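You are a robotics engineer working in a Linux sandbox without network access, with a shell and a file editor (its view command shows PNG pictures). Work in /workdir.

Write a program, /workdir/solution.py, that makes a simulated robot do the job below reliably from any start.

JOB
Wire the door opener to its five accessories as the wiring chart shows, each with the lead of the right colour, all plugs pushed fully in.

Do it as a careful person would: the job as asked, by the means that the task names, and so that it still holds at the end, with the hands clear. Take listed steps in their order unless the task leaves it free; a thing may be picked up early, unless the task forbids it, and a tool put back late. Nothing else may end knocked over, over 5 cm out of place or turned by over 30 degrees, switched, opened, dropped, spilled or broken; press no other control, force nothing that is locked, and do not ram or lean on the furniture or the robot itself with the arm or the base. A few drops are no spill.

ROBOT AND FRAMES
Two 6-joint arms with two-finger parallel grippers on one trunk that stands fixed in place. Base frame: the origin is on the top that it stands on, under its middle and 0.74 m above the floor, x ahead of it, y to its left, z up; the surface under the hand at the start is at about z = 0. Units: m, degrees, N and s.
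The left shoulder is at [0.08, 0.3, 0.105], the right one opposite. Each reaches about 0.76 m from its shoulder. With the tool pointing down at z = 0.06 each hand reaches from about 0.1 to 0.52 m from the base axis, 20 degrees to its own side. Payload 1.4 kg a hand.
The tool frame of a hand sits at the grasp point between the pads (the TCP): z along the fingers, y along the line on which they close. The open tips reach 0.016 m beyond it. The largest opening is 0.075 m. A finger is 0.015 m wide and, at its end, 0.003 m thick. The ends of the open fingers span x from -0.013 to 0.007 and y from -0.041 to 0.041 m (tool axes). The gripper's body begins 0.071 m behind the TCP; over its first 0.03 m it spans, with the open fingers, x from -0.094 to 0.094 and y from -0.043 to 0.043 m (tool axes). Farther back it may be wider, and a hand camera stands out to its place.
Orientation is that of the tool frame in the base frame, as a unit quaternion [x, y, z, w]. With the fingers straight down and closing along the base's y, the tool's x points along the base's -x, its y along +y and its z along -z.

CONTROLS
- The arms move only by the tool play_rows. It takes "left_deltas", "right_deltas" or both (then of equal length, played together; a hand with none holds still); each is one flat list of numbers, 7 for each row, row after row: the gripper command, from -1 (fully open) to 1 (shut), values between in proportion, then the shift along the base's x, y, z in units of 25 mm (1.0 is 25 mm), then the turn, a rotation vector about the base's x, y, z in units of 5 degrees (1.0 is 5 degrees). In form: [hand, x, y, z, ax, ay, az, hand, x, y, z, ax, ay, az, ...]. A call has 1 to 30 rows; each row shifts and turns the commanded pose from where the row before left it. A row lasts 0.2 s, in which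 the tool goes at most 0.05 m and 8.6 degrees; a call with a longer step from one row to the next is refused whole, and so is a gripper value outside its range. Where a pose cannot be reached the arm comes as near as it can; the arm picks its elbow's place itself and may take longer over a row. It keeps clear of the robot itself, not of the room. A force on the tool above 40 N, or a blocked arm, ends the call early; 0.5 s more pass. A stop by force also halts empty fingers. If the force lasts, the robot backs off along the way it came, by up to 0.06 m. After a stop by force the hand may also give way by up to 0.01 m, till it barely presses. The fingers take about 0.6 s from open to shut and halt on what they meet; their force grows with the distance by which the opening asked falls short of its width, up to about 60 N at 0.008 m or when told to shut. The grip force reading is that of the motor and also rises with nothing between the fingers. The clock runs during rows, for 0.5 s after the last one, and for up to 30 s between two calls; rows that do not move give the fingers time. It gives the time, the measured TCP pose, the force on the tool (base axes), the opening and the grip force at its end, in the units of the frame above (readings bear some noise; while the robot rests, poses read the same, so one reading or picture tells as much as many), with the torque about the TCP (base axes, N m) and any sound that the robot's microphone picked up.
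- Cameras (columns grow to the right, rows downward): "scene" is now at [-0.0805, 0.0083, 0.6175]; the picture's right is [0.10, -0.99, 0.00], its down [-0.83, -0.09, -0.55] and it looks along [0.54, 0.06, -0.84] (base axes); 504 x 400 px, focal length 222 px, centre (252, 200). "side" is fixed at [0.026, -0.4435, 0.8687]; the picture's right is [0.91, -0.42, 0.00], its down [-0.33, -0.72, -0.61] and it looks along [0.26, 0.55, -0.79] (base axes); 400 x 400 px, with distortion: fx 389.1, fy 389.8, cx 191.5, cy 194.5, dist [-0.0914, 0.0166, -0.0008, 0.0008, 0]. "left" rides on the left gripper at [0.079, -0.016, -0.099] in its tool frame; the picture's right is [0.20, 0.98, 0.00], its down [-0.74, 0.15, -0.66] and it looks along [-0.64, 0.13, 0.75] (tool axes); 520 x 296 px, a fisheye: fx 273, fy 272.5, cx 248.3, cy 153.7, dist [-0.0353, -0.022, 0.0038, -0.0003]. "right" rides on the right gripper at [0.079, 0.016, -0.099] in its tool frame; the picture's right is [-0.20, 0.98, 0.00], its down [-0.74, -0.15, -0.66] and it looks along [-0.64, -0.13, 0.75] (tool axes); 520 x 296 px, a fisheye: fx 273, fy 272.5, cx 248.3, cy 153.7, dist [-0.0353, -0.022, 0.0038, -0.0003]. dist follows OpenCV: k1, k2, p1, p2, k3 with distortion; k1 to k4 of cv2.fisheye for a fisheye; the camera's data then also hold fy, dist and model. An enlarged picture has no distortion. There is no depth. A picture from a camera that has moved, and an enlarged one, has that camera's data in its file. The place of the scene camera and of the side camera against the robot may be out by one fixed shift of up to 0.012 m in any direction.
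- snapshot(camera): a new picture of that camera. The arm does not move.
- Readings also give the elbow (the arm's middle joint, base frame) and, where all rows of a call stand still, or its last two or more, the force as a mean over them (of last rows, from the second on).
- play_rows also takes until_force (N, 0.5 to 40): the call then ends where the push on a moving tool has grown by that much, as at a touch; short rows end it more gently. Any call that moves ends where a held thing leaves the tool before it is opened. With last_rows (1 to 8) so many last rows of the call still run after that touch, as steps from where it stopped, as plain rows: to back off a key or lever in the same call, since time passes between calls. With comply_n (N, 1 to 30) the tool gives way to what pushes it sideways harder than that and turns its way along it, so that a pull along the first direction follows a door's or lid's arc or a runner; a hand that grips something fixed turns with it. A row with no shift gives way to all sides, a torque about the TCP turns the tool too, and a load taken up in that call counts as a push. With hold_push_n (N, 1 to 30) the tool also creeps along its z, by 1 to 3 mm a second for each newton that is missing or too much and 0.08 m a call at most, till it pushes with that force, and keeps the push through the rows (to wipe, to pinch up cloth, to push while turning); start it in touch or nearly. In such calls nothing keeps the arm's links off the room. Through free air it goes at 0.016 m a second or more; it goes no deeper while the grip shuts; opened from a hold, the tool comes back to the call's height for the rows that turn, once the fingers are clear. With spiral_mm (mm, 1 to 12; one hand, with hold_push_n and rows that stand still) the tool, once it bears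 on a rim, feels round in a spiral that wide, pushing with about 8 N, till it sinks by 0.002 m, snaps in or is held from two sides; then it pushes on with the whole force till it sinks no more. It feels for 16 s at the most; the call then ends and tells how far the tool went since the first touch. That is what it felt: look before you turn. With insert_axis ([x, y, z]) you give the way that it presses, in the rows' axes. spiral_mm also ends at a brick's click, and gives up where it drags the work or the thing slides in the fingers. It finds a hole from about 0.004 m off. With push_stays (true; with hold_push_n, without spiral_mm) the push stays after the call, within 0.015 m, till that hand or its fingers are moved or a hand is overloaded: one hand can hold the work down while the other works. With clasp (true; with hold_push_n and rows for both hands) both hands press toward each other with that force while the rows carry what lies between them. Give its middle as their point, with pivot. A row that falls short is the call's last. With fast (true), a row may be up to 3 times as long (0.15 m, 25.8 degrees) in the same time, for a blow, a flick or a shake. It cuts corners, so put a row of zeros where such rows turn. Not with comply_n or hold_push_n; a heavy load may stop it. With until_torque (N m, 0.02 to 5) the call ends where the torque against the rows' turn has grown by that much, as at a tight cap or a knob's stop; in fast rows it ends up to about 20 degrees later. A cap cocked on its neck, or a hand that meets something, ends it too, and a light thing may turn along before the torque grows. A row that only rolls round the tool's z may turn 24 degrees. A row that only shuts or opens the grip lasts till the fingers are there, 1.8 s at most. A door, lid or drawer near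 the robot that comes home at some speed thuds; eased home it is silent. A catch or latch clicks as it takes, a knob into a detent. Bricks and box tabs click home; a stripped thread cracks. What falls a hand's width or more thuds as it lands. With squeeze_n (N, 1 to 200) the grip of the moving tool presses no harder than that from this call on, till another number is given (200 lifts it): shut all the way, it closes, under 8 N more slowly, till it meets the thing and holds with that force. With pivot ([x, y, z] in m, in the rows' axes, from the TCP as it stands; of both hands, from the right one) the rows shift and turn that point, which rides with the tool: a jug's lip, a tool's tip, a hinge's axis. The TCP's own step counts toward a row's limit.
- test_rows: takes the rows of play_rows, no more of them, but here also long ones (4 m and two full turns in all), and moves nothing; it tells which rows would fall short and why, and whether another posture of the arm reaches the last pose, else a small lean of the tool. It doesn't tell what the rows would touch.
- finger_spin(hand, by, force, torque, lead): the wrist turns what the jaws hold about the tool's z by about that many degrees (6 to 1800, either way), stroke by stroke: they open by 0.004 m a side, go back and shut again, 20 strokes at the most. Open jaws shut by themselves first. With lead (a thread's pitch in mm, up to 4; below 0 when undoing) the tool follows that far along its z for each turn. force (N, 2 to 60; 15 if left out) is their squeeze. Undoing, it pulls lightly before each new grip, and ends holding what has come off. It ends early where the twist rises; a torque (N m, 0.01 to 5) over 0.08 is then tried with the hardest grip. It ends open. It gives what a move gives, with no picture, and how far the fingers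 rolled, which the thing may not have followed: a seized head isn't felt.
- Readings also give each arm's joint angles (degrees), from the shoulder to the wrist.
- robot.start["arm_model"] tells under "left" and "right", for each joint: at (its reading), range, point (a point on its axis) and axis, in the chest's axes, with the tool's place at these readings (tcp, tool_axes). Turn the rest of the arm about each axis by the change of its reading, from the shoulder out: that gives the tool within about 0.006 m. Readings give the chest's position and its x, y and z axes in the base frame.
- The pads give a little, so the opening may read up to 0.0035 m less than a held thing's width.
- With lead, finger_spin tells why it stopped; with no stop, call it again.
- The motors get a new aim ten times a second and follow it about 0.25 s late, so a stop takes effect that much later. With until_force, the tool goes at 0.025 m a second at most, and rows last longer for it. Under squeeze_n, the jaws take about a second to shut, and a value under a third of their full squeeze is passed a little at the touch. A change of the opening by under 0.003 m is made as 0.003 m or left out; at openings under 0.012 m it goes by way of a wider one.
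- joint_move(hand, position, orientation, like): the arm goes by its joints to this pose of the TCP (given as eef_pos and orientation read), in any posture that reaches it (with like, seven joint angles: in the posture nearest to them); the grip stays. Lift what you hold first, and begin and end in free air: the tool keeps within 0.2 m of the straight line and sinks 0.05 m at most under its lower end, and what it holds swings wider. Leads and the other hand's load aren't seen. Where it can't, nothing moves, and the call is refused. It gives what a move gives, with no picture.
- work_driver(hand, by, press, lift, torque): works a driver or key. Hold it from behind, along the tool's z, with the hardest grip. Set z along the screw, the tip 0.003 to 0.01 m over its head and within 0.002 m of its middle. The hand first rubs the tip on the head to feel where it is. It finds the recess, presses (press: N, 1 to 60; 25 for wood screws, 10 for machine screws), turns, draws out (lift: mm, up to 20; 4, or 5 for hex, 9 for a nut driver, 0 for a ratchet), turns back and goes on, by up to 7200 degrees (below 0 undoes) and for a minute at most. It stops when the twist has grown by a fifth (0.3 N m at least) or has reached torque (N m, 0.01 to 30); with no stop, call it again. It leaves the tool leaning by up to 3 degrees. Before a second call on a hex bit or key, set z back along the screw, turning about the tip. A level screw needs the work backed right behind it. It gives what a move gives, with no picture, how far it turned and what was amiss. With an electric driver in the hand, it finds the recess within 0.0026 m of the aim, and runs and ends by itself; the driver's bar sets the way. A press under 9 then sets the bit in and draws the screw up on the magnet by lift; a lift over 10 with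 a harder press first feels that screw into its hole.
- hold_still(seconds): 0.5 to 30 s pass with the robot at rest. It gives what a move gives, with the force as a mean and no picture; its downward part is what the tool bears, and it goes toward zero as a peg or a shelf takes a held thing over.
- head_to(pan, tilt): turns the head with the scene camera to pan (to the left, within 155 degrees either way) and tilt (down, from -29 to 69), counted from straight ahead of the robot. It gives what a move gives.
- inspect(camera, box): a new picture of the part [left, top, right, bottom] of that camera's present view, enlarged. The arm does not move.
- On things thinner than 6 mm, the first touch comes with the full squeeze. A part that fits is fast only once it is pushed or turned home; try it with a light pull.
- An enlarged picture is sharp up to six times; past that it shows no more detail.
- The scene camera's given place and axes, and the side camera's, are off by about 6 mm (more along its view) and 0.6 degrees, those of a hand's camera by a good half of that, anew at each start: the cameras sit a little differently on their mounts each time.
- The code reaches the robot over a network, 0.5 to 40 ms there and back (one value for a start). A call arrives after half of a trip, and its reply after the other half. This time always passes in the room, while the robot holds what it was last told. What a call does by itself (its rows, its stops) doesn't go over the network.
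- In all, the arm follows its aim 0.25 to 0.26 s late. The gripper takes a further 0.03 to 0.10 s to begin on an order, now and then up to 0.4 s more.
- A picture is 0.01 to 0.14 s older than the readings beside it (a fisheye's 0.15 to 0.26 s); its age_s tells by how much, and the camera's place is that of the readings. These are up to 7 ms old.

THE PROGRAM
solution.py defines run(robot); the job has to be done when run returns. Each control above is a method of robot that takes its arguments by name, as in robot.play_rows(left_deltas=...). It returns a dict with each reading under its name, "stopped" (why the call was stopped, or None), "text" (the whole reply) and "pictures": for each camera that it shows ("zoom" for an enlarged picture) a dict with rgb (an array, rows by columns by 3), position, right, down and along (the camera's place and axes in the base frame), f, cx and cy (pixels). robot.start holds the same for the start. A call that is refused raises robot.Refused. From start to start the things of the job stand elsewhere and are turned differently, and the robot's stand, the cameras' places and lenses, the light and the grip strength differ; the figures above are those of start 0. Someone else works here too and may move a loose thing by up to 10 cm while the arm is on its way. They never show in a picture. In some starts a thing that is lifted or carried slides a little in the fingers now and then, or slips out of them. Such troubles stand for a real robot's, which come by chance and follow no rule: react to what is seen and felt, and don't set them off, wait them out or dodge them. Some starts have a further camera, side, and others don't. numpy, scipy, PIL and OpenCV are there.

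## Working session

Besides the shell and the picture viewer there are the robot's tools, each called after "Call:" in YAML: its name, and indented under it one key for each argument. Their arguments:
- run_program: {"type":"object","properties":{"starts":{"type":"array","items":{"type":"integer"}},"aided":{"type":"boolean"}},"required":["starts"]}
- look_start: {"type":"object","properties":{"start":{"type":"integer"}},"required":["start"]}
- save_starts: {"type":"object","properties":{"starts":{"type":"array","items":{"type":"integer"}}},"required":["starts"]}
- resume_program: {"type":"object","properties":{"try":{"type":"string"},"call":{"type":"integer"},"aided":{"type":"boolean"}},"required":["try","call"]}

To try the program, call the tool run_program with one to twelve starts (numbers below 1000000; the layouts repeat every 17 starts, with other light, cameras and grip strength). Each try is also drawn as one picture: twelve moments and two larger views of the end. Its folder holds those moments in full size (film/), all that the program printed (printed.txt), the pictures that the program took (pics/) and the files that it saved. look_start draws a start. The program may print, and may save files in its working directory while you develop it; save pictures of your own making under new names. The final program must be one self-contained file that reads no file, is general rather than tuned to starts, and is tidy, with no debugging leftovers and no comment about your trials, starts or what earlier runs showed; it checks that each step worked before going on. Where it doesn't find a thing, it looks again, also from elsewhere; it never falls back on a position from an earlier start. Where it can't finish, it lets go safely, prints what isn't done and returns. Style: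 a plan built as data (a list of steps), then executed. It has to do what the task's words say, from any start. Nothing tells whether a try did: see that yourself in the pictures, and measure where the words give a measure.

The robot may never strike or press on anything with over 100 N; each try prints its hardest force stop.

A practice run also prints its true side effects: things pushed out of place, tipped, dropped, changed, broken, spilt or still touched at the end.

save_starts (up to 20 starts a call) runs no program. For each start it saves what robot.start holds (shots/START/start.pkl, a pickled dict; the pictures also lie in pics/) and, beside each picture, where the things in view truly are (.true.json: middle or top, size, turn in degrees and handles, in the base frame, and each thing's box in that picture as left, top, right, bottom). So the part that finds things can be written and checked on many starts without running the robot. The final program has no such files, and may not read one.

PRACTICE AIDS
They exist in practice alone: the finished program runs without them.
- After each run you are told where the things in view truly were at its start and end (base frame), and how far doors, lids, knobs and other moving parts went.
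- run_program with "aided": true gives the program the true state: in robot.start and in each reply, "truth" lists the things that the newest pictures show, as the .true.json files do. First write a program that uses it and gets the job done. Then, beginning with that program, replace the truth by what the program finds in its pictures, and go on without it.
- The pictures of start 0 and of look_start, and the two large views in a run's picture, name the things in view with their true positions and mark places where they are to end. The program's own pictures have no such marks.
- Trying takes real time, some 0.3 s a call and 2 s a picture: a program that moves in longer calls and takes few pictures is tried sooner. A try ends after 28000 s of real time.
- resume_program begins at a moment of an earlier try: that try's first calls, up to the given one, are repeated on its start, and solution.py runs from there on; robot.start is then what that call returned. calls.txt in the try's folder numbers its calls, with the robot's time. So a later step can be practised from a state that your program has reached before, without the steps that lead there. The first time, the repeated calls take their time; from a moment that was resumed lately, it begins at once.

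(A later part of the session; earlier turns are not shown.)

```bash
cd /workdir && cat src/c_vision.py src/d_text.py
```

```text
# ---------------------------------------------------------------- plugs in pictures

HUES = {"red": 2.0, "orange": 22.0, "yellow": 46.0, "purple": 266.0}
PALEST = {"red": 0.13, "orange": 0.24, "yellow": 0.3, "purple": 0.1}     # saturation in a highlight
SHEEN = 0.00017                                                # of a plug's rim, lost in the table's reflection
HALF_LENGTH, HALF_WIDTH, ROUNDING = 0.0143, 0.0075, 0.0011     # the plug's body
PIN, BOOT = 0.010, 0.0115                                      # lengths before and behind it
BOOT_RADII = (0.0044, 0.0028)
TIP = HALF_LENGTH + PIN
CORNERS = np.array([[x, y, z] for x in (-1, 1) for y in (-1, 1) for z in (-1, 1)]) * (
    np.array([HALF_LENGTH, HALF_WIDTH, HALF_WIDTH]) - ROUNDING)


def ramp(x, low, high):
    return np.clip((x - low) / (high - low), 0, 1)


def hsv(image, tint):
    """Hue, saturation and value of a picture, with the light's tint taken out."""
    return cv2.split(cv2.cvtColor(np.float32(image / tint), cv2.COLOR_RGB2HSV))


def hue_distance(hue, colour):
    return np.abs((hue - HUES[colour] + 180) % 360 - 180)


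def hue_likeness(planes, colour):
    """How much pixels, given as hue, saturation and value, look like a coloured lead."""
    off, saturation = hue_distance(planes[0], colour), planes[1]
    if colour == "purple":
        return np.float32(ramp(off, 28, 18) * ramp(saturation, 0.2, 0.38))
    return np.float32(ramp(off, 12, 8) * ramp(saturation, 0.42, 0.62))


def colour_map(view, colour, tint, scale):
    """How much each pixel looks like a lead of this colour; scale is in pixels a metre."""
    planes = hsv(cv2.GaussianBlur(view.image, (0, 0), 0.7), tint)
    if colour != "white":
        return hue_likeness(planes, colour)
    _, saturation, value = planes
    shrink = max(1.0, scale / 400)
    small = cv2.resize(value, None, fx=1 / shrink, fy=1 / shrink, interpolation=cv2.INTER_AREA)
    width = int(0.035 * scale / shrink) | 1
    ground = cv2.medianBlur(np.uint8(np.clip(small, 0, 255)), 2 * width + 1)
    ground = cv2.resize(np.float32(ground), value.shape[::-1]) + 1
    return np.float32(ramp(value / ground, 1.06, 1.24) * ramp(saturation, 0.3, 0.2))


def plug_outline(view, centre, axes, count):
    """Points on the plug's outline as this camera sees it, in the plug's frame, with outward normals."""
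    eye = axes.T @ (view.position - centre)
    hull = cv2.convexHull(np.float32(view.project(centre + CORNERS @ axes.T)), returnPoints=False).ravel()
    points, normals = [], []
    for a, b in zip(CORNERS[hull], CORNERS[np.roll(hull, -1)]):
        normal = unit(np.cross(a - eye, b - eye))
        normal *= np.sign(normal @ a)
        steps = int(count * np.linalg.norm(b - a) / 0.012) + 1
        for t in (np.arange(steps) + 0.5) / steps:
            points.append(a + (b - a) * t + normal * (ROUNDING - SHEEN))
            normals.append(normal)
    return np.array(points), np.array(normals)


def edge_offsets(view, points, normals, reach, rate):
    """Search across a predicted edge. rate(inner, outer) scores the colours either side of a place.

    Gives the pixels, the image normals, the offsets along them and the edges' strengths."""
    uv = view.project(points)
    across = unit(view.project(points + normals * 1e-4) - uv)
    along = across[:, ::-1] * [1, -1]
    steps = np.arange(-reach - 4, reach + 4.1, 0.5)
    lines = uv[:, None] + across[:, None] * steps[:, None]
    profile = sum(sample(view.image, lines + along[:, None] * k) for k in (-1.5, 0, 1.5)) / 3
    slope = np.linalg.norm(profile[:, 11:-5] - profile[:, 5:-11], axis=-1)
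    steps = steps[8:-8]
    score = slope * rate(profile[:, :-16], profile[:, 16:], lines[:, :-16], lines[:, 16:])
    best = np.argmax(score * np.exp(-0.5 * (steps / (reach + 1)) ** 2), axis=1)
    rows = np.arange(len(uv))
    near = np.exp(-0.5 * ((steps - steps[best][:, None]) / 2.0) ** 2)
    weight = near * np.maximum(slope - 0.5 * slope[rows, best][:, None], 1e-6)
    offsets = (weight * steps).sum(1) / weight.sum(1)
    return uv, across, offsets, score[rows, best] * view.inside(uv, 4)


def robust_step(view, points, motions, across, offsets, weight, width, prior, drift):
    """The mix of these motions that best brings an outline onto its edges, and what is left over."""
    jacobian = ((view.project(points + motions * 1e-5) - view.project(points)) / 1e-5 * across).sum(-1).T
    residual, sigma = offsets, max(width / 5, 0.7)
    for slack in (3, 3, 1, 1, 1, 1):
        w = weight / (1 + (residual / (sigma * slack)) ** 2) ** 2 / sigma ** 2
        step = np.linalg.solve(jacobian.T @ (jacobian * w[:, None]) + prior, jacobian.T @ (offsets * w) - prior @ drift)
        residual = offsets - jacobian @ step
    return step, residual


def fit_plug(view, centre, axes, rate, spread, reach, hidden=None):
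    """Refine a plug's pose on its outline. spread: prior shifts and turns along its own axes.

    Gives the centre, the axes and the share of the outline that was matched."""
    scale, prior, drift = view.pixels_per_m(centre), np.diag(np.array(spread) ** -2.0), np.zeros(6)
    for width in np.geomspace(max(reach * scale, 4), 4, 7):
        local, normals = plug_outline(view, centre, axes, 7)
        points = centre + local @ axes.T
        uv, across, offsets, strength = edge_offsets(view, points, normals @ axes.T, round(width), rate)
        seen = np.ones(len(uv), bool) if hidden is None else ~hidden(points)
        weight = ramp(strength, 4, 16) * seen
        motions = np.concatenate([np.broadcast_to(axes.T[:, None], (3,) + points.shape),
                                  np.cross(axes.T[:, None], points - centre)])
        step, residual = robust_step(view, points, motions, across, offsets, weight, width, prior, drift)
        centre, axes, drift = centre + axes @ step[:3], axes @ rot(step[3:]), drift + step
    matched = (np.abs(residual) < max(1.5, 0.0003 * scale)) & (weight > 0.3)
    view.marks = getattr(view, "marks", []) + [(uv + across * offsets[:, None], matched, seen)]  #DBG
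    return centre, axes, matched.sum() / max(seen.sum(), 1)


def close_up_likeness(view, colour, tint):
    """A colour map for the hand camera, to which a plug may be shaded or pale with highlights."""
    hue, saturation, value = hsv(cv2.GaussianBlur(view.image, (0, 0), 0.7), tint)
    if colour == "white":
        return np.float32(ramp(saturation, 0.45, 0.3) * ramp(value, 40, 60))
    widest = 28 if colour == "purple" else 12 + 14 * ramp(saturation, 0.6, 0.3)
    vivid = ramp(saturation - PALEST[colour], 0, 0.13)
    return np.float32(ramp(hue_distance(hue, colour), widest, 0.66 * widest) * vivid)


def plug_rate(colour, likeness):
    """Scores an edge by whether the plug's colour ends at it, or gives way to a much duller one."""
    def rate(inner, outer, inner_at, outer_at):
        duller = ramp(np.ptp(inner, axis=-1) / (np.ptp(outer, axis=-1) + 1), 1.8, 2.6)
        ends = 1.0 if colour == "white" else np.maximum(1.02 - sample(likeness, outer_at), duller)
        return sample(likeness, inner_at) * ends
    return rate


def plug_parts(centre, axes):
    """The plug's body, boot and pin as convex solids."""
    turn = np.linspace(0, 2 * np.pi, 8, endpoint=False)
    circle = np.c_[np.zeros(8), np.cos(turn), np.sin(turn)]
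    forward = np.array([1.0, 0, 0])
    parts = [CORNERS * 1.08,
             np.r_[circle * BOOT_RADII[0] - forward * HALF_LENGTH,
                   circle * BOOT_RADII[1] - forward * (HALF_LENGTH + BOOT)],
             np.r_[circle * 0.0027 + forward * HALF_LENGTH, circle * 0.0027 + forward * (TIP + 0.003)]]
    return [centre + part @ axes.T for part in parts]


def plug_score(view, likeness, centre, axes, shifts):
    """Best match of a plug of this pose with a colour map over small pixel shifts: (score, shift)."""
    scale = view.pixels_per_m(centre)
    shrink = max(1.0, scale / 1100)
    half = int(0.036 * scale / shrink)
    origin = view.project(centre)
    masks = []
    for part in plug_parts(centre, axes):
        polygon = cv2.convexHull(np.float32(view.project(part)))[:, 0]
        mask = np.zeros((2 * half + 1,) * 2, np.uint8)
        cv2.fillConvexPoly(mask, np.int32(((polygon - origin) / shrink + half) * 16), 1, shift=4)
        masks.append(mask > 0)
    body, boot, pin = masks[0], masks[1] & ~masks[0], masks[2] & ~masks[0]
    grow = cv2.getStructuringElement(cv2.MORPH_ELLIPSE, (int(0.007 * scale / shrink) | 1,) * 2)
    rim = (cv2.dilate(np.uint8(body | boot), grow) > 0) & ~(body | boot)
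    template = np.float32((body + 1.5 * boot - 1.0 * pin) / (body.sum() + 1.5 * boot.sum()) - 0.7 * rim / rim.sum())
    slack = int(shifts * scale / shrink) + 1
    grid = np.stack(np.meshgrid(*[np.arange(-half - slack, half + slack + 1)] * 2), -1)
    at = origin + grid * shrink
    scores = cv2.matchTemplate(sample(likeness, at) * view.inside(at), template, cv2.TM_CCORR)
    _, best, _, place = cv2.minMaxLoc(scores)
    return best, (np.array(place) - slack) * shrink


def find_plugs(view, likeness, scale, accept):
    """Plugs lying on the table: (score, centre, axes), best first. accept(point) limits the search."""
    level = UP * HALF_WIDTH
    depth = cv2.distanceTransform(np.uint8(likeness > 0.45), cv2.DIST_L2, 5)
    depth = cv2.GaussianBlur(depth, (0, 0), 0.0015 * scale)
    found = []
    for _ in range(10):
        _, thickness, _, place = cv2.minMaxLoc(depth)
        if thickness < 0.003 * scale:
            break
        cv2.circle(depth, place, int(0.014 * scale), 0, -1)
        if view.rays(place)[2] > -0.15:
            continue
        point = view.hit(np.array(place), level)
        if not accept(point) or any(np.linalg.norm(point - f[1]) < 0.014 for f in found):
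            continue
        tried = [(plug_score(view, likeness, point, rot(UP * yaw), 0.009), yaw)
                 for yaw in deg(np.arange(-180, 180, 12))]
        (score, shift), yaw = max(tried, key=lambda t: t[0][0])
        point = view.hit(view.project(point) + shift, level)
        if score > 0.45 and accept(point):
            found.append((score, point, rot(UP * yaw)))
    found.sort(key=lambda f: -f[0])
    return [f for i, f in enumerate(found) if all(np.linalg.norm(f[1] - g[1]) > 0.014 for g in found[:i])]


def search_plug(view, centre, axes, likeness, reach, hidden):
    """The plug-shaped outline of the right colour that lies near this pose: (score, centre, axes)."""
    blurred = cv2.GaussianBlur(np.log(view.image + 20), (0, 0), 0.0006 * view.pixels_per_m(centre))
    slopes = np.dstack(np.gradient(blurred, axis=(1, 0))) * 0.001 * view.pixels_per_m(centre)
    inside = np.array([[x, y, HALF_WIDTH] for x in (-0.01, 0, 0.01) for y in (-0.004, 0.004)])
    steps = np.arange(-reach, reach + 1e-6, 0.0015)
    places = centre + np.array(list(itertools.product(steps, steps, (-0.005, 0, 0.005))))
    best = (0.0, centre, axes)
    for turn in deg(np.arange(-24, 25, 6)):
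        turned = rot(UP * turn) @ axes
        local, normals = (part @ turned.T for part in plug_outline(view, centre, turned, 2))
        across = unit(view.project(centre + local + normals * 1e-4) - view.project(centre + local))
        slope = sample(slopes, view.project(places[:, None] + local))
        normal = np.linalg.norm(slope[..., :3] * across[:, :1] + slope[..., 3:] * across[:, 1:], axis=-1)
        edges = ramp(normal, 0.01, 0.09) * (normal / (np.linalg.norm(slope, axis=-1) + 1e-6)) ** 4
        seen = ~hidden(places[:, None] + local)
        coloured = sample(likeness, view.project(places[:, None] + inside @ turned.T)).mean(1)
        scores = (edges * seen).mean(1) / np.maximum(seen.mean(1), 0.85) * ramp(coloured, 0, 0.7)
        if scores.max() > best[0]:
            best = (scores.max(), places[scores.argmax()], turned)
    return best


# ---------------------------------------------------------------- sockets and fingers in pictures

RING_RADIUS, HOLE_RADIUS = 0.00807, 0.0033


def find_rings(view, origin, axes, across, up, hidden=None, pixel=0.0007):
    """Socket rings on the plane through origin (axes: into it, leftward, up): (score, point), best first."""
    flat, points = flatten(view, origin, axes, across, up, pixel)
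    flat, uv = flat.mean(2), view.project(points)
    shown = np.float32(view.inside(uv) if hidden is None else view.inside(uv) & ~hidden(points))
    best = np.zeros_like(flat)
    for scale in (0.86, 1.0, 1.16):
        half = int(RING_RADIUS * scale / pixel)
        radius = np.hypot(*np.mgrid[-half:half + 1, -half:half + 1]) * pixel / scale
        disc = np.float32(radius < 0.007) / (radius < 0.007).sum()
        pattern = np.float32(ramp(radius, 0.0028, 0.0044))
        share = cv2.filter2D(shown, -1, disc)
        f, ff, p, pp, fp = (cv2.filter2D(shown * image, -1, disc * kernel) / (share + 1e-6) for image, kernel in
                            ((flat, 1), (flat ** 2, 1), (1, pattern), (1, pattern ** 2), (flat, pattern)))
        match = (fp - f * p) / ((np.sqrt(np.abs(ff - f * f)) + 2) * (np.sqrt(np.abs(pp - p * p)) + 0.002))
        best = np.maximum(best, match * (share > 0.45))
    peaks = (best > 0.78) & (best == cv2.dilate(best, np.ones((15, 15))))
    return sorted(zip(best[peaks], points[peaks]), key=lambda f: -f[0])


def fit_ring(view, centre, axes, spread, reach, hidden=None):
    """Refine a socket on its ring's rim. spread: prior shift across and along the line of sight, and tilt.

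    Gives the centre, the axes and the share of the rim that was matched."""
    turn = np.linspace(0, 2 * np.pi, 72, endpoint=False)
    circle = np.c_[np.zeros(72), np.cos(turn), np.sin(turn)]
    sight = unit(centre - view.position)
    prior = np.eye(5) / spread[2] ** 2
    prior[:3, :3] = (np.eye(3) - np.outer(sight, sight)) / spread[0] ** 2 + np.outer(sight, sight) / spread[1] ** 2
    scale, drift = view.pixels_per_m(centre), np.zeros(5)

    def rate(inner, outer, *_):
        return ramp(inner.min(-1) / (outer.min(-1) + 1), 1.0, 1.15)

    for width in np.geomspace(max(reach * scale, 4), 4, 5):
        normals = circle @ axes.T
        points = centre + normals * RING_RADIUS
        uv, across, offsets, strength = edge_offsets(view, points, normals, round(width), rate)
        seen = np.ones(len(uv), bool) if hidden is None else ~hidden(points)
        weight = ramp(strength, 3, 12) * seen
        motions = np.concatenate([np.broadcast_to(np.eye(3)[:, None], (3,) + points.shape),
                                  np.cross(axes.T[1:, None], points - centre)])
        step, residual = robust_step(view, points, motions, across, offsets, weight, width, prior, drift)
        centre, axes, drift = centre + step[:3], axes @ rot([0, *step[3:]]), drift + step
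    matched = (np.abs(residual) < max(1.5, 0.0003 * scale)) & (weight > 0.1)
    view.marks = getattr(view, "marks", []) + [(uv + across * offsets[:, None], matched, seen)]  #DBG
    return centre, axes, matched.mean()


def find_fingertips(view, expected, direction):
    """The point midway between the two fingertips, which stand dark against the table, or None."""
    value = cv2.GaussianBlur(view.image.max(2), (0, 0), 1.0)
    dark = value < (np.percentile(value, 10) + np.percentile(value, 60)) / 2
    _, labels = cv2.connectedComponents(cv2.morphologyEx(np.uint8(dark), cv2.MORPH_OPEN, np.ones((3, 3))))
    pixels, rays = np.argwhere(labels)[:, ::-1], []
    for tip in expected:
        root = pixels[np.argmin(np.linalg.norm(pixels - view.project(tip - 0.03 * direction), axis=1))]
        finger = np.argwhere(labels == labels[root[1], root[0]])[:, ::-1]
        along = finger @ unit(view.project(tip) - view.project(tip - 0.01 * direction))
        rays.append(view.rays(finger[along > along.max() - 0.0006 * view.pixels_per_m(tip)].mean(0)))
    ends = np.linalg.lstsq(np.c_[-rays[0], rays[1]], expected[1] - expected[0], rcond=None)[0][:, None] * rays
    middle = view.position + ends.mean(0)
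    skew = np.linalg.norm(ends[1] - ends[0] - expected[1] + expected[0])
    return middle if skew < 0.0012 and np.linalg.norm(middle - expected.mean(0)) < 0.016 else None


# ---------------------------------------------------------------- lettering

ACCESSORIES = ["BEAM SENDER", "BEAM RECEIVER", "WALL BUTTON", "KEYPAD", "BACKUP BATTERY"]
LETTER_WIDTHS = {"I": 28, "L": 61, "T": 61, "E": 67, "P": 67, "S": 67, "V": 67, "Y": 67, "O": 78, "M": 83, "W": 94}


@functools.lru_cache(None)
def lettering(word):
    """A word in bold capitals, 72 pixels high, with a margin."""
    cells = []
    for letter in word:
        glyph = np.zeros((140, 140), np.uint8)
        cv2.putText(glyph, letter, (15, 110), cv2.FONT_HERSHEY_SIMPLEX, 3.0, 255, 13)
        x, y, w, h = cv2.boundingRect(glyph)
        glyph = cv2.resize(glyph[y:y + h, x:x + w], (LETTER_WIDTHS.get(letter, 72) - 10, 72))
        cells.append(np.pad(glyph, ((0, 0), (5, 5))))
    return np.float32(np.pad(np.hstack(cells), 16))


def name_scores(ink, heights):
    """How well each accessory's name shows in a picture of ink, with capitals of about these pixel heights."""
    ink = cv2.GaussianBlur(np.float32(ink), (0, 0), 0.7)

    def score(word):
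        best = 0.0
        for height in np.geomspace(*heights, 10):
            for stretch in np.geomspace(0.75, 1.2, 8):
                pattern = cv2.resize(lettering(word), None, fx=stretch * height / 72, fy=height / 72,
                                     interpolation=cv2.INTER_AREA)
                if pattern.shape[0] <= ink.shape[0] and pattern.shape[1] <= ink.shape[1]:
                    pattern = cv2.GaussianBlur(pattern, (0, 0), 1.2)
                    best = max(best, cv2.matchTemplate(ink, pattern, cv2.TM_CCOEFF_NORMED).max())
        return best

    scores = {word: score(word) for word in set(" ".join(ACCESSORIES).split())}
    return np.array([np.average([scores[w] for w in name.split()], weights=[len(w) ** 2 for w in name.split()])
                     for name in ACCESSORIES])


def label_scores(view, socket, axes):
    """Name scores of the label under a socket."""
    grey = flatten(view, socket, axes, (-0.04, 0.04), (-0.046, -0.008), 0.0005)[0].mean(2)
    light_face = np.median(grey[:16, 50:-50]) > np.mean(grey[16:-12, 50:-50])
    return name_scores(-grey if light_face else grey, (11, 22))


def evenly_spaced(points, count, pitches):
    """The best run of `count` points in a line with equal gaps, as indices, or None."""
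    best, least = None, 0.15
    for a, b in itertools.combinations(range(len(points)), 2):
        pitch = np.linalg.norm(points[b] - points[a]) / (count - 1)
        if pitches[0] < pitch < pitches[1]:
            off = np.linalg.norm(np.linspace(points[a], points[b], count)[:, None] - points, axis=2)
            if off.min(1).max() / pitch < least:
                best, least = list(off.argmin(1)), off.min(1).max() / pitch
    return best


# ---------------------------------------------------------------- the chart

CHART_AXES = rot([0, deg(27), 0])       # a card that leans back, behind the devices
CHART_FOOT = np.array([0.57, 0.0, 0.0])
PORTS = 6


def chart_numbers(view):
    """Where the chart's port numbers are, from the top down, or None."""
    pixel = 0.002
    flat, points = flatten(view, CHART_FOOT, CHART_AXES, (-0.55, 0.55), (-0.1, 0.45), pixel)
    grey = flat.mean(2)
    paper = cv2.morphologyEx(grey, cv2.MORPH_CLOSE, np.ones((31, 31)))
    dark = cv2.morphologyEx(np.uint8(grey < 0.66 * paper), cv2.MORPH_CLOSE, np.ones((1, 13)))
    _, _, boxes, middles = cv2.connectedComponentsWithStats(cv2.morphologyEx(dark, cv2.MORPH_OPEN, np.ones((11, 11))))
    found = np.array([points[round(v), round(u)] for (u, v), box in zip(middles, boxes) if max(box[2:4]) < 30])
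    run = evenly_spaced(found, PORTS, (0.032, 0.058))
    if run is None or abs(unit(found[run[-1]] - found[run[0]]) @ CHART_AXES[:, 2]) < 0.9:
        return None
    return np.linspace(*sorted(found[[run[0], run[-1]]], key=lambda p: -p[2]), PORTS)


def read_chart(view, numbers, tint):
    """The chart's rows as (port number, lead colour, accessory), or None if they can't be read."""
    pitch = np.linalg.norm(numbers[1] - numbers[0])

    def row(number, skew, across, up):
        axes = CHART_AXES @ rot([skew, 0, 0])
        return flatten(view, number, axes, pitch * np.array(across), pitch * np.array(up), pitch / 48)[0]

    def sharpness(skew):
        return sum(np.diff(row(n, skew, (-8, -1), (-0.5, 0.5)).mean((1, 2))).var() for n in numbers)

    skew = max(deg(np.arange(-20, 20, 0.5)), key=sharpness)
    colours = ["white"] + list(HUES)
    names, bars = [], []
    for number in numbers:
        names.append(name_scores(-row(number, skew, (-9.8, -4.5), (-0.55, 0.55)).mean(2), (12, 26)))
        bar = hsv(row(number, skew, (-4.2, -1), (-0.4, 0.3)), tint)
        bars.append([0.08] + [hue_likeness(bar, colour).mean() for colour in HUES])
    rows, accessories = linear_sum_assignment(names, maximize=True)
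    _, leads = linear_sum_assignment(np.array(bars)[rows], maximize=True)
    view.debug = np.array(names), np.array(bars), skew  #DBG
    if np.array(names)[rows, accessories].min() < 0.65 or np.array(bars)[rows, leads].min() < 0.06:
        return None
    return [(r + 1, colours[c], ACCESSORIES[a]) for r, c, a in zip(rows, leads, accessories)]
```

```bash
cd /workdir && cat src/e_bench.py; cat ed.py nv.py sv.py e6.py; ls runs
```

```text
# ---------------------------------------------------------------- the bench, by the head camera

SOCKET_HEIGHT = 0.045
SEAT = HALF_LENGTH + 0.001              # how far a seated plug's centre stands out of its socket
CABLE_LENGTH = 0.32
LYING, HANGING = 0.004, 0.036           # the height of a loose cable, and of one plugged in at both ends
HEAD_POSES = [(0, 50), (20, 56), (-20, 56), (0, 42)]
DEVICE_TILES, TABLE_TILES, NEAR_TILES = ([np.array([x, y, 0.0]) for y in (0.42, 0.14, -0.14, -0.42)]
                                         for x in (0.34, 0.295, 0.1))
MAP_CORNER, MAP_PIXEL = np.array([0.0, -0.6, 0.0]), 0.002
MAP_GRID = MAP_CORNER + np.dstack(np.meshgrid(np.arange(260), np.arange(600), [0])) * MAP_PIXEL

Lead = collections.namedtuple("Lead", "colour sockets")     # the left socket comes first
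Plug = collections.namedtuple("Plug", "centre axes")


def on_map(image, points):
    return sample(image, (points - MAP_CORNER)[..., :2] / MAP_PIXEL)


def distinct(found, apart):
    """The best of (score, point, ...) findings that lie together."""
    found = sorted(found, key=lambda f: -f[0])
    return [f for i, f in enumerate(found) if all(distance(f[1], g[1]) > apart for g in found[:i])]


class Bench:
    """The chart, the row of devices with their sockets, and the leads on the table before them."""

    def __init__(self, robot):
        self.robot = robot
        self.head_poses = itertools.cycle(HEAD_POSES)
        self.whole = self.tint = self.origin = self.axes = self.span = None
        self.chart, self.leads, self.sockets = [], [], {}
        self.loose = {}                             # colour: its plugs on the table, from left to right
        self.gaps = {}                              # colour: a map of the distance to that lead
        self.standing, self.empty = set(), set()    # sockets that show their plug, or their bare ring

    def turn_head(self):
        """Look from the next of the head's poses."""
        pan, tilt = next(self.head_poses)
        self.robot.head_to(pan=pan, tilt=tilt)
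        self.whole = View(self.robot.snapshot(camera="scene")["pictures"]["scene"])
        table = np.array(list(itertools.product(np.linspace(0.15, 0.38, 20), np.linspace(-0.25, 0.25, 30), [0])))
        tint = np.median(sample(self.whole.image, self.whole.project(table)), 0)
        self.tint = tint / tint.mean()

    def look(self, point, half):
        whole = self.whole
        depth = (point - whole.position) @ whole.axes[:, 2]
        reach = whole.size / 2 * np.clip(2 * half * whole.focal[0] / depth / whole.size[0], 1 / 6, 1)
        uv = np.clip(whole.project(point), reach, whole.size - reach)
        box = [int(round(x)) for x in np.r_[uv - reach, uv + reach]]
        view = View(self.robot.inspect(camera="scene", box=box)["pictures"]["zoom"])
        keep(view, "scene")  #DBG
        return view

    def search(self, attempt, what):
        """Try to find something from each of the head's poses."""
        for _ in HEAD_POSES:
            if self.whole is not None and attempt():
                return
            self.turn_head()
        if not attempt():
            raise Trouble(f"could not find {what}")

    def read_chart(self):
        numbers = chart_numbers(self.whole)
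        if numbers is None:
            numbers = chart_numbers(self.look(CHART_FOOT + CHART_AXES[:, 2] * 0.18, 0.45))
        if numbers is not None:
            view = self.look(numbers.mean(0) - CHART_AXES[:, 1] * 0.16, 0.27)
            closer = chart_numbers(view)
            self.chart = read_chart(view, numbers if closer is None else closer, self.tint) or []
        return bool(self.chart)

    def find_sockets(self):
        """Find the opener's ports, numbered from the left, and name the other sockets by their labels."""
        rings = []
        for tile in DEVICE_TILES:
            view = self.look(tile, 0.21)
            origin = np.array([0.43, tile[1], SOCKET_HEIGHT])
            for score, point in find_rings(view, origin, np.eye(3), (-0.22, 0.22), (-0.09, 0.09)):
                uv = view.project(point)
                off_centre = abs(uv[0] / view.size[0] - 0.5)
                if score > 0.85 and off_centre < 0.42:
                    rings.append((score - 0.1 * off_centre, view.hit(uv, UP * SOCKET_HEIGHT), view))
        rings = distinct(rings, 0.008)
        points = np.array([ring[1] for ring in rings])
        run = evenly_spaced(points, PORTS, (0.036, 0.044))
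        if run is None:
            return False
        ports = sorted(points[run], key=lambda p: -p[1])
        self.origin = np.mean(ports, 0) * [1, 1, 0]
        self.axes = rot(UP * (yaw_of(ports[0] - ports[-1]) - np.pi / 2))
        others = [ring for i, ring in enumerate(rings) if i not in run and abs(self.local(ring[1])[0]) < 0.012]
        if len(others) < len(ACCESSORIES):
            return False
        scores = np.array([label_scores(view, point, self.axes) for _, point, view in others])
        chosen, names = linear_sum_assignment(scores, maximize=True)
        if scores[chosen, names].min() < 0.7:
            return False
        self.sockets = {f"port {n + 1}": point for n, point in enumerate(ports)}
        self.sockets.update({ACCESSORIES[n]: others[i][1] for i, n in zip(chosen, names)})
        along = [self.local(point)[1] for point in self.sockets.values()]
        self.span = (min(along) - 0.047, max(along) + 0.037)
        self.leads = [Lead(colour, tuple(sorted([f"port {port}", accessory], key=lambda n: -self.sockets[n][1])))
                      for port, colour, accessory in self.chart]
        return True

    def local(self, points):
        """Depth behind the devices' faces, place along their row, and height."""
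        return (points - self.origin) @ self.axes

    def seat(self, name):
        return self.sockets[name] - self.axes[:, 0] * SEAT

    def on_open_table(self, points, clear=0.005):
        depth, along, _ = np.moveaxis(self.local(points), -1, 0)
        at_devices = (depth > -clear) & (along > self.span[0] - 0.02) & (along < self.span[1] + 0.02)
        return ~at_devices & (np.abs(points[..., 1]) < 0.57) & (points[..., 0] > 0) & (points[..., 0] < 0.52)

    def scan(self):
        """Map the leads, and find which plugs lie loose and which stand in their sockets."""
        views = []
        for tiles in (TABLE_TILES, NEAR_TILES):
            views += [(self.look(tile, 0.21), tile) for tile in tiles]
            self.empty = {name for name in self.sockets if any(self.shows_ring(view, name) for view, _ in views)}
            for lead in self.leads:
                self.find_lead(lead, views)
            if all(self.accounted(lead) for lead in self.leads):
                break
        note("scan", sorted(self.standing), *[x for c, P in self.loose.items() for x in ["|", c] + [y for p in P for y in (p.centre[:2] * 1000, int(np.degrees(yaw_of(p.axes[:, 0]))))]])  #DBG

    def accounted(self, lead):
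        return len(self.loose[lead.colour]) + len(self.standing & set(lead.sockets)) == 2

    def shows_ring(self, view, name):
        socket = self.sockets[name]
        return view.inside(view.project(socket), 20) and any(
            score > 0.85 and distance(point, socket) < 0.01
            for score, point in find_rings(view, socket, self.axes, (-0.02, 0.02), (-0.02, 0.02)))

    def shows_plug(self, view, likeness, name):
        top = [[[x, y + aside, HALF_WIDTH] for x in (-0.006, 0, 0.006) for y in (-0.003, 0.003)]
               for aside in (-0.004, 0, 0.004)]
        uv = view.project(self.seat(name) + np.array(top) @ self.axes.T)
        return name not in self.empty and view.inside(uv, 12).all() and sample(likeness, uv).mean(1).max() > 0.4

    def find_lead(self, lead, views):
        views = [(view, view.pixels_per_m(tile)) for view, tile in views]
        maps = [colour_map(view, lead.colour, self.tint, scale) for view, scale in views]
        standing = {name for name in lead.sockets
                    if any(self.shows_plug(view, likeness, name) for (view, _), likeness in zip(views, maps))}
        self.standing = self.standing - set(lead.sockets) | standing
        to_seat = np.min([np.ones(MAP_GRID.shape[:2])] + [distance(MAP_GRID, self.seat(n)) for n in standing], 0)
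        heights = np.maximum(HANGING if len(standing) == 2 else LYING, SOCKET_HEIGHT * ramp(to_seat, 0.18, 0.07))
        eye = self.whole.position
        behind = eye + (MAP_GRID - eye * [1, 1, 0]) * (eye[2] / (eye[2] - heights))[..., None]
        cable, found = np.zeros(heights.shape, bool), []

        def lies_loose(point):
            raised = point + (eye - point) * SOCKET_HEIGHT / eye[2]
            return self.on_open_table(point) and all(distance(raised, self.seat(name)) > 0.02 for name in standing)

        for (view, scale), likeness in zip(views, maps):
            uv = view.project(MAP_GRID + heights[..., None] * UP)
            cable |= (sample(likeness, uv) > 0.4) & view.inside(uv)
            if len(standing) < 2:
                found += find_plugs(view, likeness, scale, lies_loose)
        plugs = [Plug(centre, axes) for _, centre, axes in distinct(found, 0.02)[:2 - len(standing)]]
        self.loose[lead.colour] = sorted(plugs, key=lambda plug: -plug.centre[1])
        _, pieces, sizes, _ = cv2.connectedComponentsWithStats(np.uint8(cable & self.on_open_table(behind)))
        bare = ((pieces == 0) | (sizes[pieces, cv2.CC_STAT_AREA] < 8)) & (to_seat > SOCKET_HEIGHT + 0.002)
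        self.gaps[lead.colour] = cv2.distanceTransform(np.uint8(bare), cv2.DIST_L2, 5) * MAP_PIXEL

    def gap_to(self, leads, points):
        """How far points are, seen from above, from the nearest of these leads."""
        return np.min([np.ones(points.shape[:-1])] + [on_map(self.gaps[lead.colour], points) for lead in leads], 0)

    def under_arch(self, leads, points, margin):
        """Which points lie within the loops that these leads make once both their ends are plugged in."""
        depth, along, _ = np.moveaxis(self.local(points), -1, 0)
        inside = np.zeros(depth.shape, bool)
        for lead in leads:
            left, right = (self.local(self.sockets[name])[1] for name in lead.sockets)
            half = (left - right) / 2
            bulge = np.sqrt(over(2 * (CABLE_LENGTH / np.pi) ** 2 - half ** 2))
            out = over(-depth - SEAT - HALF_LENGTH - BOOT) / (bulge + margin)
            inside |= (np.abs(along - right - half) / (half + margin)) ** 2.5 + out ** 2.5 < 1
        return inside

    def trace(self, colour, plug):
        """Poses along the cable behind a loose plug, as far as it can be followed."""
        yaw, point = yaw_of(plug.axes[:, 0]), plug.centre - plug.axes[:, 0] * HALF_LENGTH
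        turns, poses = deg(np.arange(-36, 37, 6)), []
        for _ in range(14):
            ways = np.array([heading(yaw + turn) for turn in turns])
            probes = point - ways[:, None] * np.array([[0.008], [0.014], [0.02], [0.026]])
            gaps = on_map(self.gaps[colour], probes).mean(1) + 0.001 * np.abs(turns)
            if gaps.min() > 0.005:
                break
            yaw, point = yaw + turns[gaps.argmin()], point - ways[gaps.argmin()] * 0.01
            poses.append(Plug(point, rot(UP * yaw)))
        return poses
def sub(path, old, new):
    path='/workdir/src/'+path
    s=open(path).read()
    assert s.count(old)==1, (path, s.count(old), old[:70])
    open(path,'w').write(s.replace(old,new))
def between(path, first, last, new):
    path='/workdir/src/'+path
    s=open(path).read()
    i=s.index(first); j=s.index(last,i) if last else len(s)
    open(path,'w').write(s[:i]+new+s[j:])
A,B,C,D,E,F,Z='a_geom.py b_arm.py c_vision.py d_text.py e_bench.py f_job.py z_dev.py'.split()
import sys,re
# nv.py RUN t0 t1 [-v]: notes between the steps starting at these times
run=sys.argv[1]; t0,t1=float(sys.argv[2]),float(sys.argv[3]); v='-v' in sys.argv
t=0
for l in open('runs/'+run+'/notes.txt'):
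    if l.startswith('=='): t=float(l.split()[-1])
    if t0<=t<=t1:
        if not v and (re.match(r'\s*(shift left|\[view \d+\] scene)',l)): continue
        print(l.rstrip()[:260])
import sys,pickle,re
from mont import *
run=sys.argv[1] if '/' in sys.argv[1] else 'runs/'+sys.argv[1]
st,calls,views=pickle.load(open(run+'/log.pkl','rb'))
sel=[]
for a in sys.argv[2:]:
    if re.fullmatch(r'\d+-\d+',a): x,y=map(int,a.split('-')); sel+=range(x,min(y+1,len(views)))
    elif a.isdigit(): sel.append(int(a))
    else: sel+=[i for i,v in enumerate(views) if a in v['tag']]
ims=[]
for k in sel:
    v=views[k]; i=cv2.imdecode(v['jpg'],1)
    for uv,ok,seen in v['state'].get('marks',[]):
        for p,o,s in zip(uv,ok,seen):
            if s and np.isfinite(p).all(): cv2.circle(i,tuple(np.round(p*8).astype(int)),10,(0,255,0) if o else (255,0,255),-1,cv2.LINE_AA,3)
    cv2.putText(i,f"{k} {v['tag']}",(5,20),0,0.6,(0,255,255),2); ims.append(i)
cols=min(len(ims),3 if len(ims)<=6 else 4 if len(ims)<=16 else 6)
M=mont(ims,cols); f=min(1,1600/M.shape[1])
cv2.imwrite('v/a.png',cv2.resize(M,None,fx=f,fy=f,interpolation=cv2.INTER_AREA)); print(len(views))
import re,sys,glob,numpy as np
# per attempt: last look, touch, tug, outcome
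for run in sys.argv[1:]:
  for d in sorted(glob.glob('runs/'+run+'*')):
    L=open(d+'/notes.txt').read().split('\n')
    cur=None
    for i,l in enumerate(L):
        if l.startswith('-- connect'): cur=l[11:]; n=0
        if l.startswith('   ring'): ring=l
        if l.startswith('   touch'):
            n+=1
            rest=[x for x in L[i+1:i+12] if not x.startswith('   shift') and 'STOP' not in x]
            pressed=next((x for x in rest if x.startswith('   pressed')),'')
            tug=next((x for x in rest[:4] if x.startswith('   tug')),'')
            f=lambda s: re.findall(r'\[([^\]]*)\]',s)
            tr=lambda s: [t for t in re.findall(r'(\d+,-?\d+,\d+/-?\d+/-?\d+)',s) if not re.match(r'(400|399|401),',t)][:1]
            print(d[-2:],cur[:22].ljust(22),cur.split()[-1][0],n,'tip',f(ring)[1].ljust(16),*tr(ring),'| touch',f(l)[0].ljust(15),*tr(l),'| pr',*tr(pressed),'| tug',f(tug)[0].split()[3] if tug else '-')
002_start0
003_start0
003_start1
004_start0
005_start0
006_start0
006_start17
006_start34
007_start0
008_start0
009_start0
010_start0
011_start0
012_start0
013_start0
014_start10
015_start0
015_start1
015_start12
015_start14
015_start2
015_start3
015_start4
015_start5
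015_start6
015_start7
015_start8
015_start9
016_start0
017_start0
018_start0
019_start0
019_start1
019_start2
019_start3
020_start0
021_start0
```

Call:
run_program:
  starts: [0,2,3,4]
  aided: true

```text
start 0: the program ran to its end; ended at 1116 s after 1140 calls; force stops 12, the hardest at 47 N; side effects: none; picture: runs/022_start0/film.png
truly, at the start (base frame, m): yellow lead middle [0.161, 0.079, 0.003]; yellow plug middle [0.261, 0.04, 0.008], turned -83.0 degrees; yellow plug middle [0.25, 0.139, 0.008], turned -83.0 degrees; white lead middle [0.222, 0.265, 0.003]; white plug middle [0.319, 0.217, 0.008], turned -89.0 degrees; white plug middle [0.316, 0.317, 0.008], turned -89.0 degrees; red lead middle [0.215, -0.102, 0.003]; red plug middle [0.321, -0.087, 0.008], turned -110.0 degrees; red plug middle [0.287, -0.181, 0.008], turned -110.0 degrees; purple lead middle [0.254, 0.071, 0.003]; purple plug middle [0.336, 0.142, 0.008], turned -77.0 degrees; purple plug middle [0.358, 0.044, 0.008], turned -77.0 degrees; orange lead middle [0.275, -0.207, 0.003]; orange plug middle [0.373, -0.163, 0.008], turned -94.0 degrees; orange plug middle [0.366, -0.263, 0.008], turned -94.0 degrees; wiring chart middle [0.66, 0.119, 0.168], turned -85.0 degrees
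truly, at the end (base frame, m): yellow lead middle [0.323, 0.224, 0.03]; yellow plug middle [0.401, 0.11, 0.045], turned -91.0 degrees; yellow plug middle [0.396, 0.339, 0.043], turned -88.0 degrees; white lead middle [0.309, 0.196, 0.022]; white plug middle [0.4, 0.149, 0.045], turned -88.0 degrees; white plug middle [0.401, 0.245, 0.045], turned -90.0 degrees; red lead middle [0.314, -0.05, 0.023]; red plug middle [0.401, 0.03, 0.045], turned -90.0 degrees; red plug middle [0.401, -0.13, 0.045], turned -90.0 degrees; purple lead middle [0.319, -0.109, 0.029]; purple plug middle [0.4, -0.011, 0.044], turned -88.0 degrees; purple plug middle [0.4, -0.214, 0.045], turned -93.0 degrees; orange lead middle [0.335, -0.178, 0.033]; orange plug middle [0.4, -0.05, 0.044], turned -90.0 degrees; orange plug middle [0.401, -0.305, 0.045], turned -91.0 degrees
Not done: could not plug in the other end of the yellow lead: the plug was not heard to snap home in BEAM SENDER
Not done: the yellow lead is not plugged into BEAM SENDER

start 2: the program ran to its end; ended at 1468 s after 1601 calls; force stops 2, the hardest at 51 N; side effects: none; picture: runs/022_start2/film.png
truly, at the start (base frame, m): yellow lead middle [0.22, 0.188, 0.005]; yellow plug middle [0.313, 0.134, 0.008], turned -92.0 degrees; yellow plug middle [0.317, 0.234, 0.008], turned -92.0 degrees; white lead middle [0.23, 0.277, 0.003]; white plug middle [0.338, 0.287, 0.008], turned -57.0 degrees; white plug middle [0.283, 0.371, 0.008], turned -57.0 degrees; red lead middle [0.146, -0.01, 0.003]; red plug middle [0.252, 0.009, 0.008], turned -108.0 degrees; red plug middle [0.222, -0.087, 0.008], turned -108.0 degrees; purple lead middle [0.275, -0.108, 0.003]; purple plug middle [0.365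, -0.058, 0.008], turned -91.0 degrees; purple plug middle [0.364, -0.158, 0.008], turned -91.0 degrees; orange lead middle [0.242, -0.335, 0.003]; orange plug middle [0.325, -0.267, 0.008], turned -78.0 degrees; orange plug middle [0.346, -0.365, 0.008], turned -78.0 degrees; wiring chart middle [0.663, 0.018, 0.168], turned -93.0 degrees
truly, at the end (base frame, m): yellow lead middle [0.323, 0.174, 0.034]; yellow plug middle [0.4, 0.061, 0.044], turned -92.0 degrees; yellow plug middle [0.401, 0.29, 0.045], turned -89.0 degrees; white lead middle [0.313, 0.146, 0.019]; white plug middle [0.4, 0.1, 0.044], turned -90.0 degrees; white plug middle [0.4, 0.196, 0.045], turned -92.0 degrees; red lead middle [0.313, -0.096, 0.026]; red plug middle [0.401, -0.02, 0.045], turned -90.0 degrees; red plug middle [0.4, -0.18, 0.046], turned -90.0 degrees; purple lead middle [0.323, -0.16, 0.028]; purple plug middle [0.401, -0.06, 0.045], turned -89.0 degrees; purple plug middle [0.4, -0.264, 0.045], turned -92.0 degrees; orange lead middle [0.334, -0.227, 0.036]; orange plug middle [0.4, -0.1, 0.044], turned -91.0 degrees; orange plug middle [0.401, -0.355, 0.045], turned -90.0 degrees

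start 3: the program ran to its end; ended at 1256 s after 1286 calls; force stops 6, the hardest at 47 N; side effects: none; picture: runs/022_start3/film.png
truly, at the start (base frame, m): yellow lead middle [0.156, -0.044, 0.004]; yellow plug middle [0.263, -0.055, 0.008], turned -68.0 degrees; yellow plug middle [0.226, 0.038, 0.008], turned -68.0 degrees; white lead middle [0.256, 0.277, 0.003]; white plug middle [0.363, 0.265, 0.008], turned -69.0 degrees; white plug middle [0.326, 0.358, 0.008], turned -69.0 degrees; red lead middle [0.245, -0.202, 0.003]; red plug middle [0.35, -0.179, 0.008], turned -106.0 degrees; red plug middle [0.323, -0.276, 0.008], turned -106.0 degrees; purple lead middle [0.247, -0.038, 0.003]; purple plug middle [0.333, 0.033, 0.008], turned -88.0 degrees; purple plug middle [0.337, -0.067, 0.008], turned -88.0 degrees; orange lead middle [0.207, -0.372, 0.003]; orange plug middle [0.306, -0.332, 0.008], turned -96.0 degrees; orange plug middle [0.296, -0.431, 0.008], turned -96.0 degrees; wiring chart middle [0.649, 0.009, 0.168], turned -88.0 degrees
truly, at the end (base frame, m): yellow lead middle [0.325, 0.125, 0.029]; yellow plug middle [0.4, 0.01, 0.044], turned -91.0 degrees; yellow plug middle [0.4, 0.24, 0.044], turned -90.0 degrees; white lead middle [0.308, 0.097, 0.021]; white plug middle [0.4, 0.05, 0.044], turned -91.0 degrees; white plug middle [0.4, 0.145, 0.044], turned -89.0 degrees; red lead middle [0.314, -0.151, 0.022]; red plug middle [0.401, -0.07, 0.045], turned -90.0 degrees; red plug middle [0.4, -0.23, 0.045], turned -90.0 degrees; purple lead middle [0.32, -0.209, 0.028]; purple plug middle [0.4, -0.111, 0.045], turned -88.0 degrees; purple plug middle [0.4, -0.314, 0.045], turned -93.0 degrees; orange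 lead middle [0.334, -0.278, 0.03]; orange plug middle [0.4, -0.151, 0.045], turned -88.0 degrees; orange plug middle [0.4, -0.405, 0.045], turned -91.0 degrees

start 4: the program ran to its end; ended at 1462 s after 1609 calls; force stops 12, the hardest at 45 N; side effects: none; picture: runs/022_start4/film.png
truly, at the start (base frame, m): yellow lead middle [0.216, 0.188, 0.003]; yellow plug middle [0.277, 0.1, 0.008], turned -117.0 degrees; yellow plug middle [0.323, 0.189, 0.008], turned -117.0 degrees; white lead middle [0.255, 0.331, 0.003]; white plug middle [0.349, 0.279, 0.008], turned -91.0 degrees; white plug middle [0.351, 0.379, 0.008], turned -91.0 degrees; red lead middle [0.253, -0.115, 0.003]; red plug middle [0.357, -0.086, 0.008], turned -102.0 degrees; red plug middle [0.336, -0.184, 0.008], turned -102.0 degrees; purple lead middle [0.266, 0.073, 0.003]; purple plug middle [0.367, 0.109, 0.008], turned -98.0 degrees; purple plug middle [0.353, 0.01, 0.008], turned -98.0 degrees; orange lead middle [0.2, -0.253, 0.003]; orange plug middle [0.306, -0.269, 0.008], turned -126.0 degrees; orange plug middle [0.247, -0.349, 0.008], turned -126.0 degrees; wiring chart middle [0.636, 0.037, 0.168], turned -90.0 degrees
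truly, at the end (base frame, m): yellow lead middle [0.325, 0.173, 0.03]; yellow plug middle [0.4, 0.06, 0.044], turned -90.0 degrees; yellow plug middle [0.4, 0.29, 0.044], turned -91.0 degrees; white lead middle [0.308, 0.147, 0.021]; white plug middle [0.401, 0.1, 0.045], turned -90.0 degrees; white plug middle [0.398, 0.195, 0.044], turned -90.0 degrees; red lead middle [0.315, -0.106, 0.022]; red plug middle [0.401, -0.02, 0.045], turned -90.0 degrees; red plug middle [0.4, -0.18, 0.045], turned -89.0 degrees; purple lead middle [0.319, -0.159, 0.029]; purple plug middle [0.4, -0.061, 0.045], turned -88.0 degrees; purple plug middle [0.401, -0.264, 0.045], turned -91.0 degrees; orange lead middle [0.334, -0.227, 0.032]; orange plug middle [0.4, -0.1, 0.045], turned -89.0 degrees; orange plug middle [0.4, -0.354, 0.044], turned -92.0 degrees
Not done: could not plug in the other end of the white lead: the plug was not heard to snap home in BEAM RECEIVER
Not done: the white lead is not plugged into BEAM RECEIVER
```

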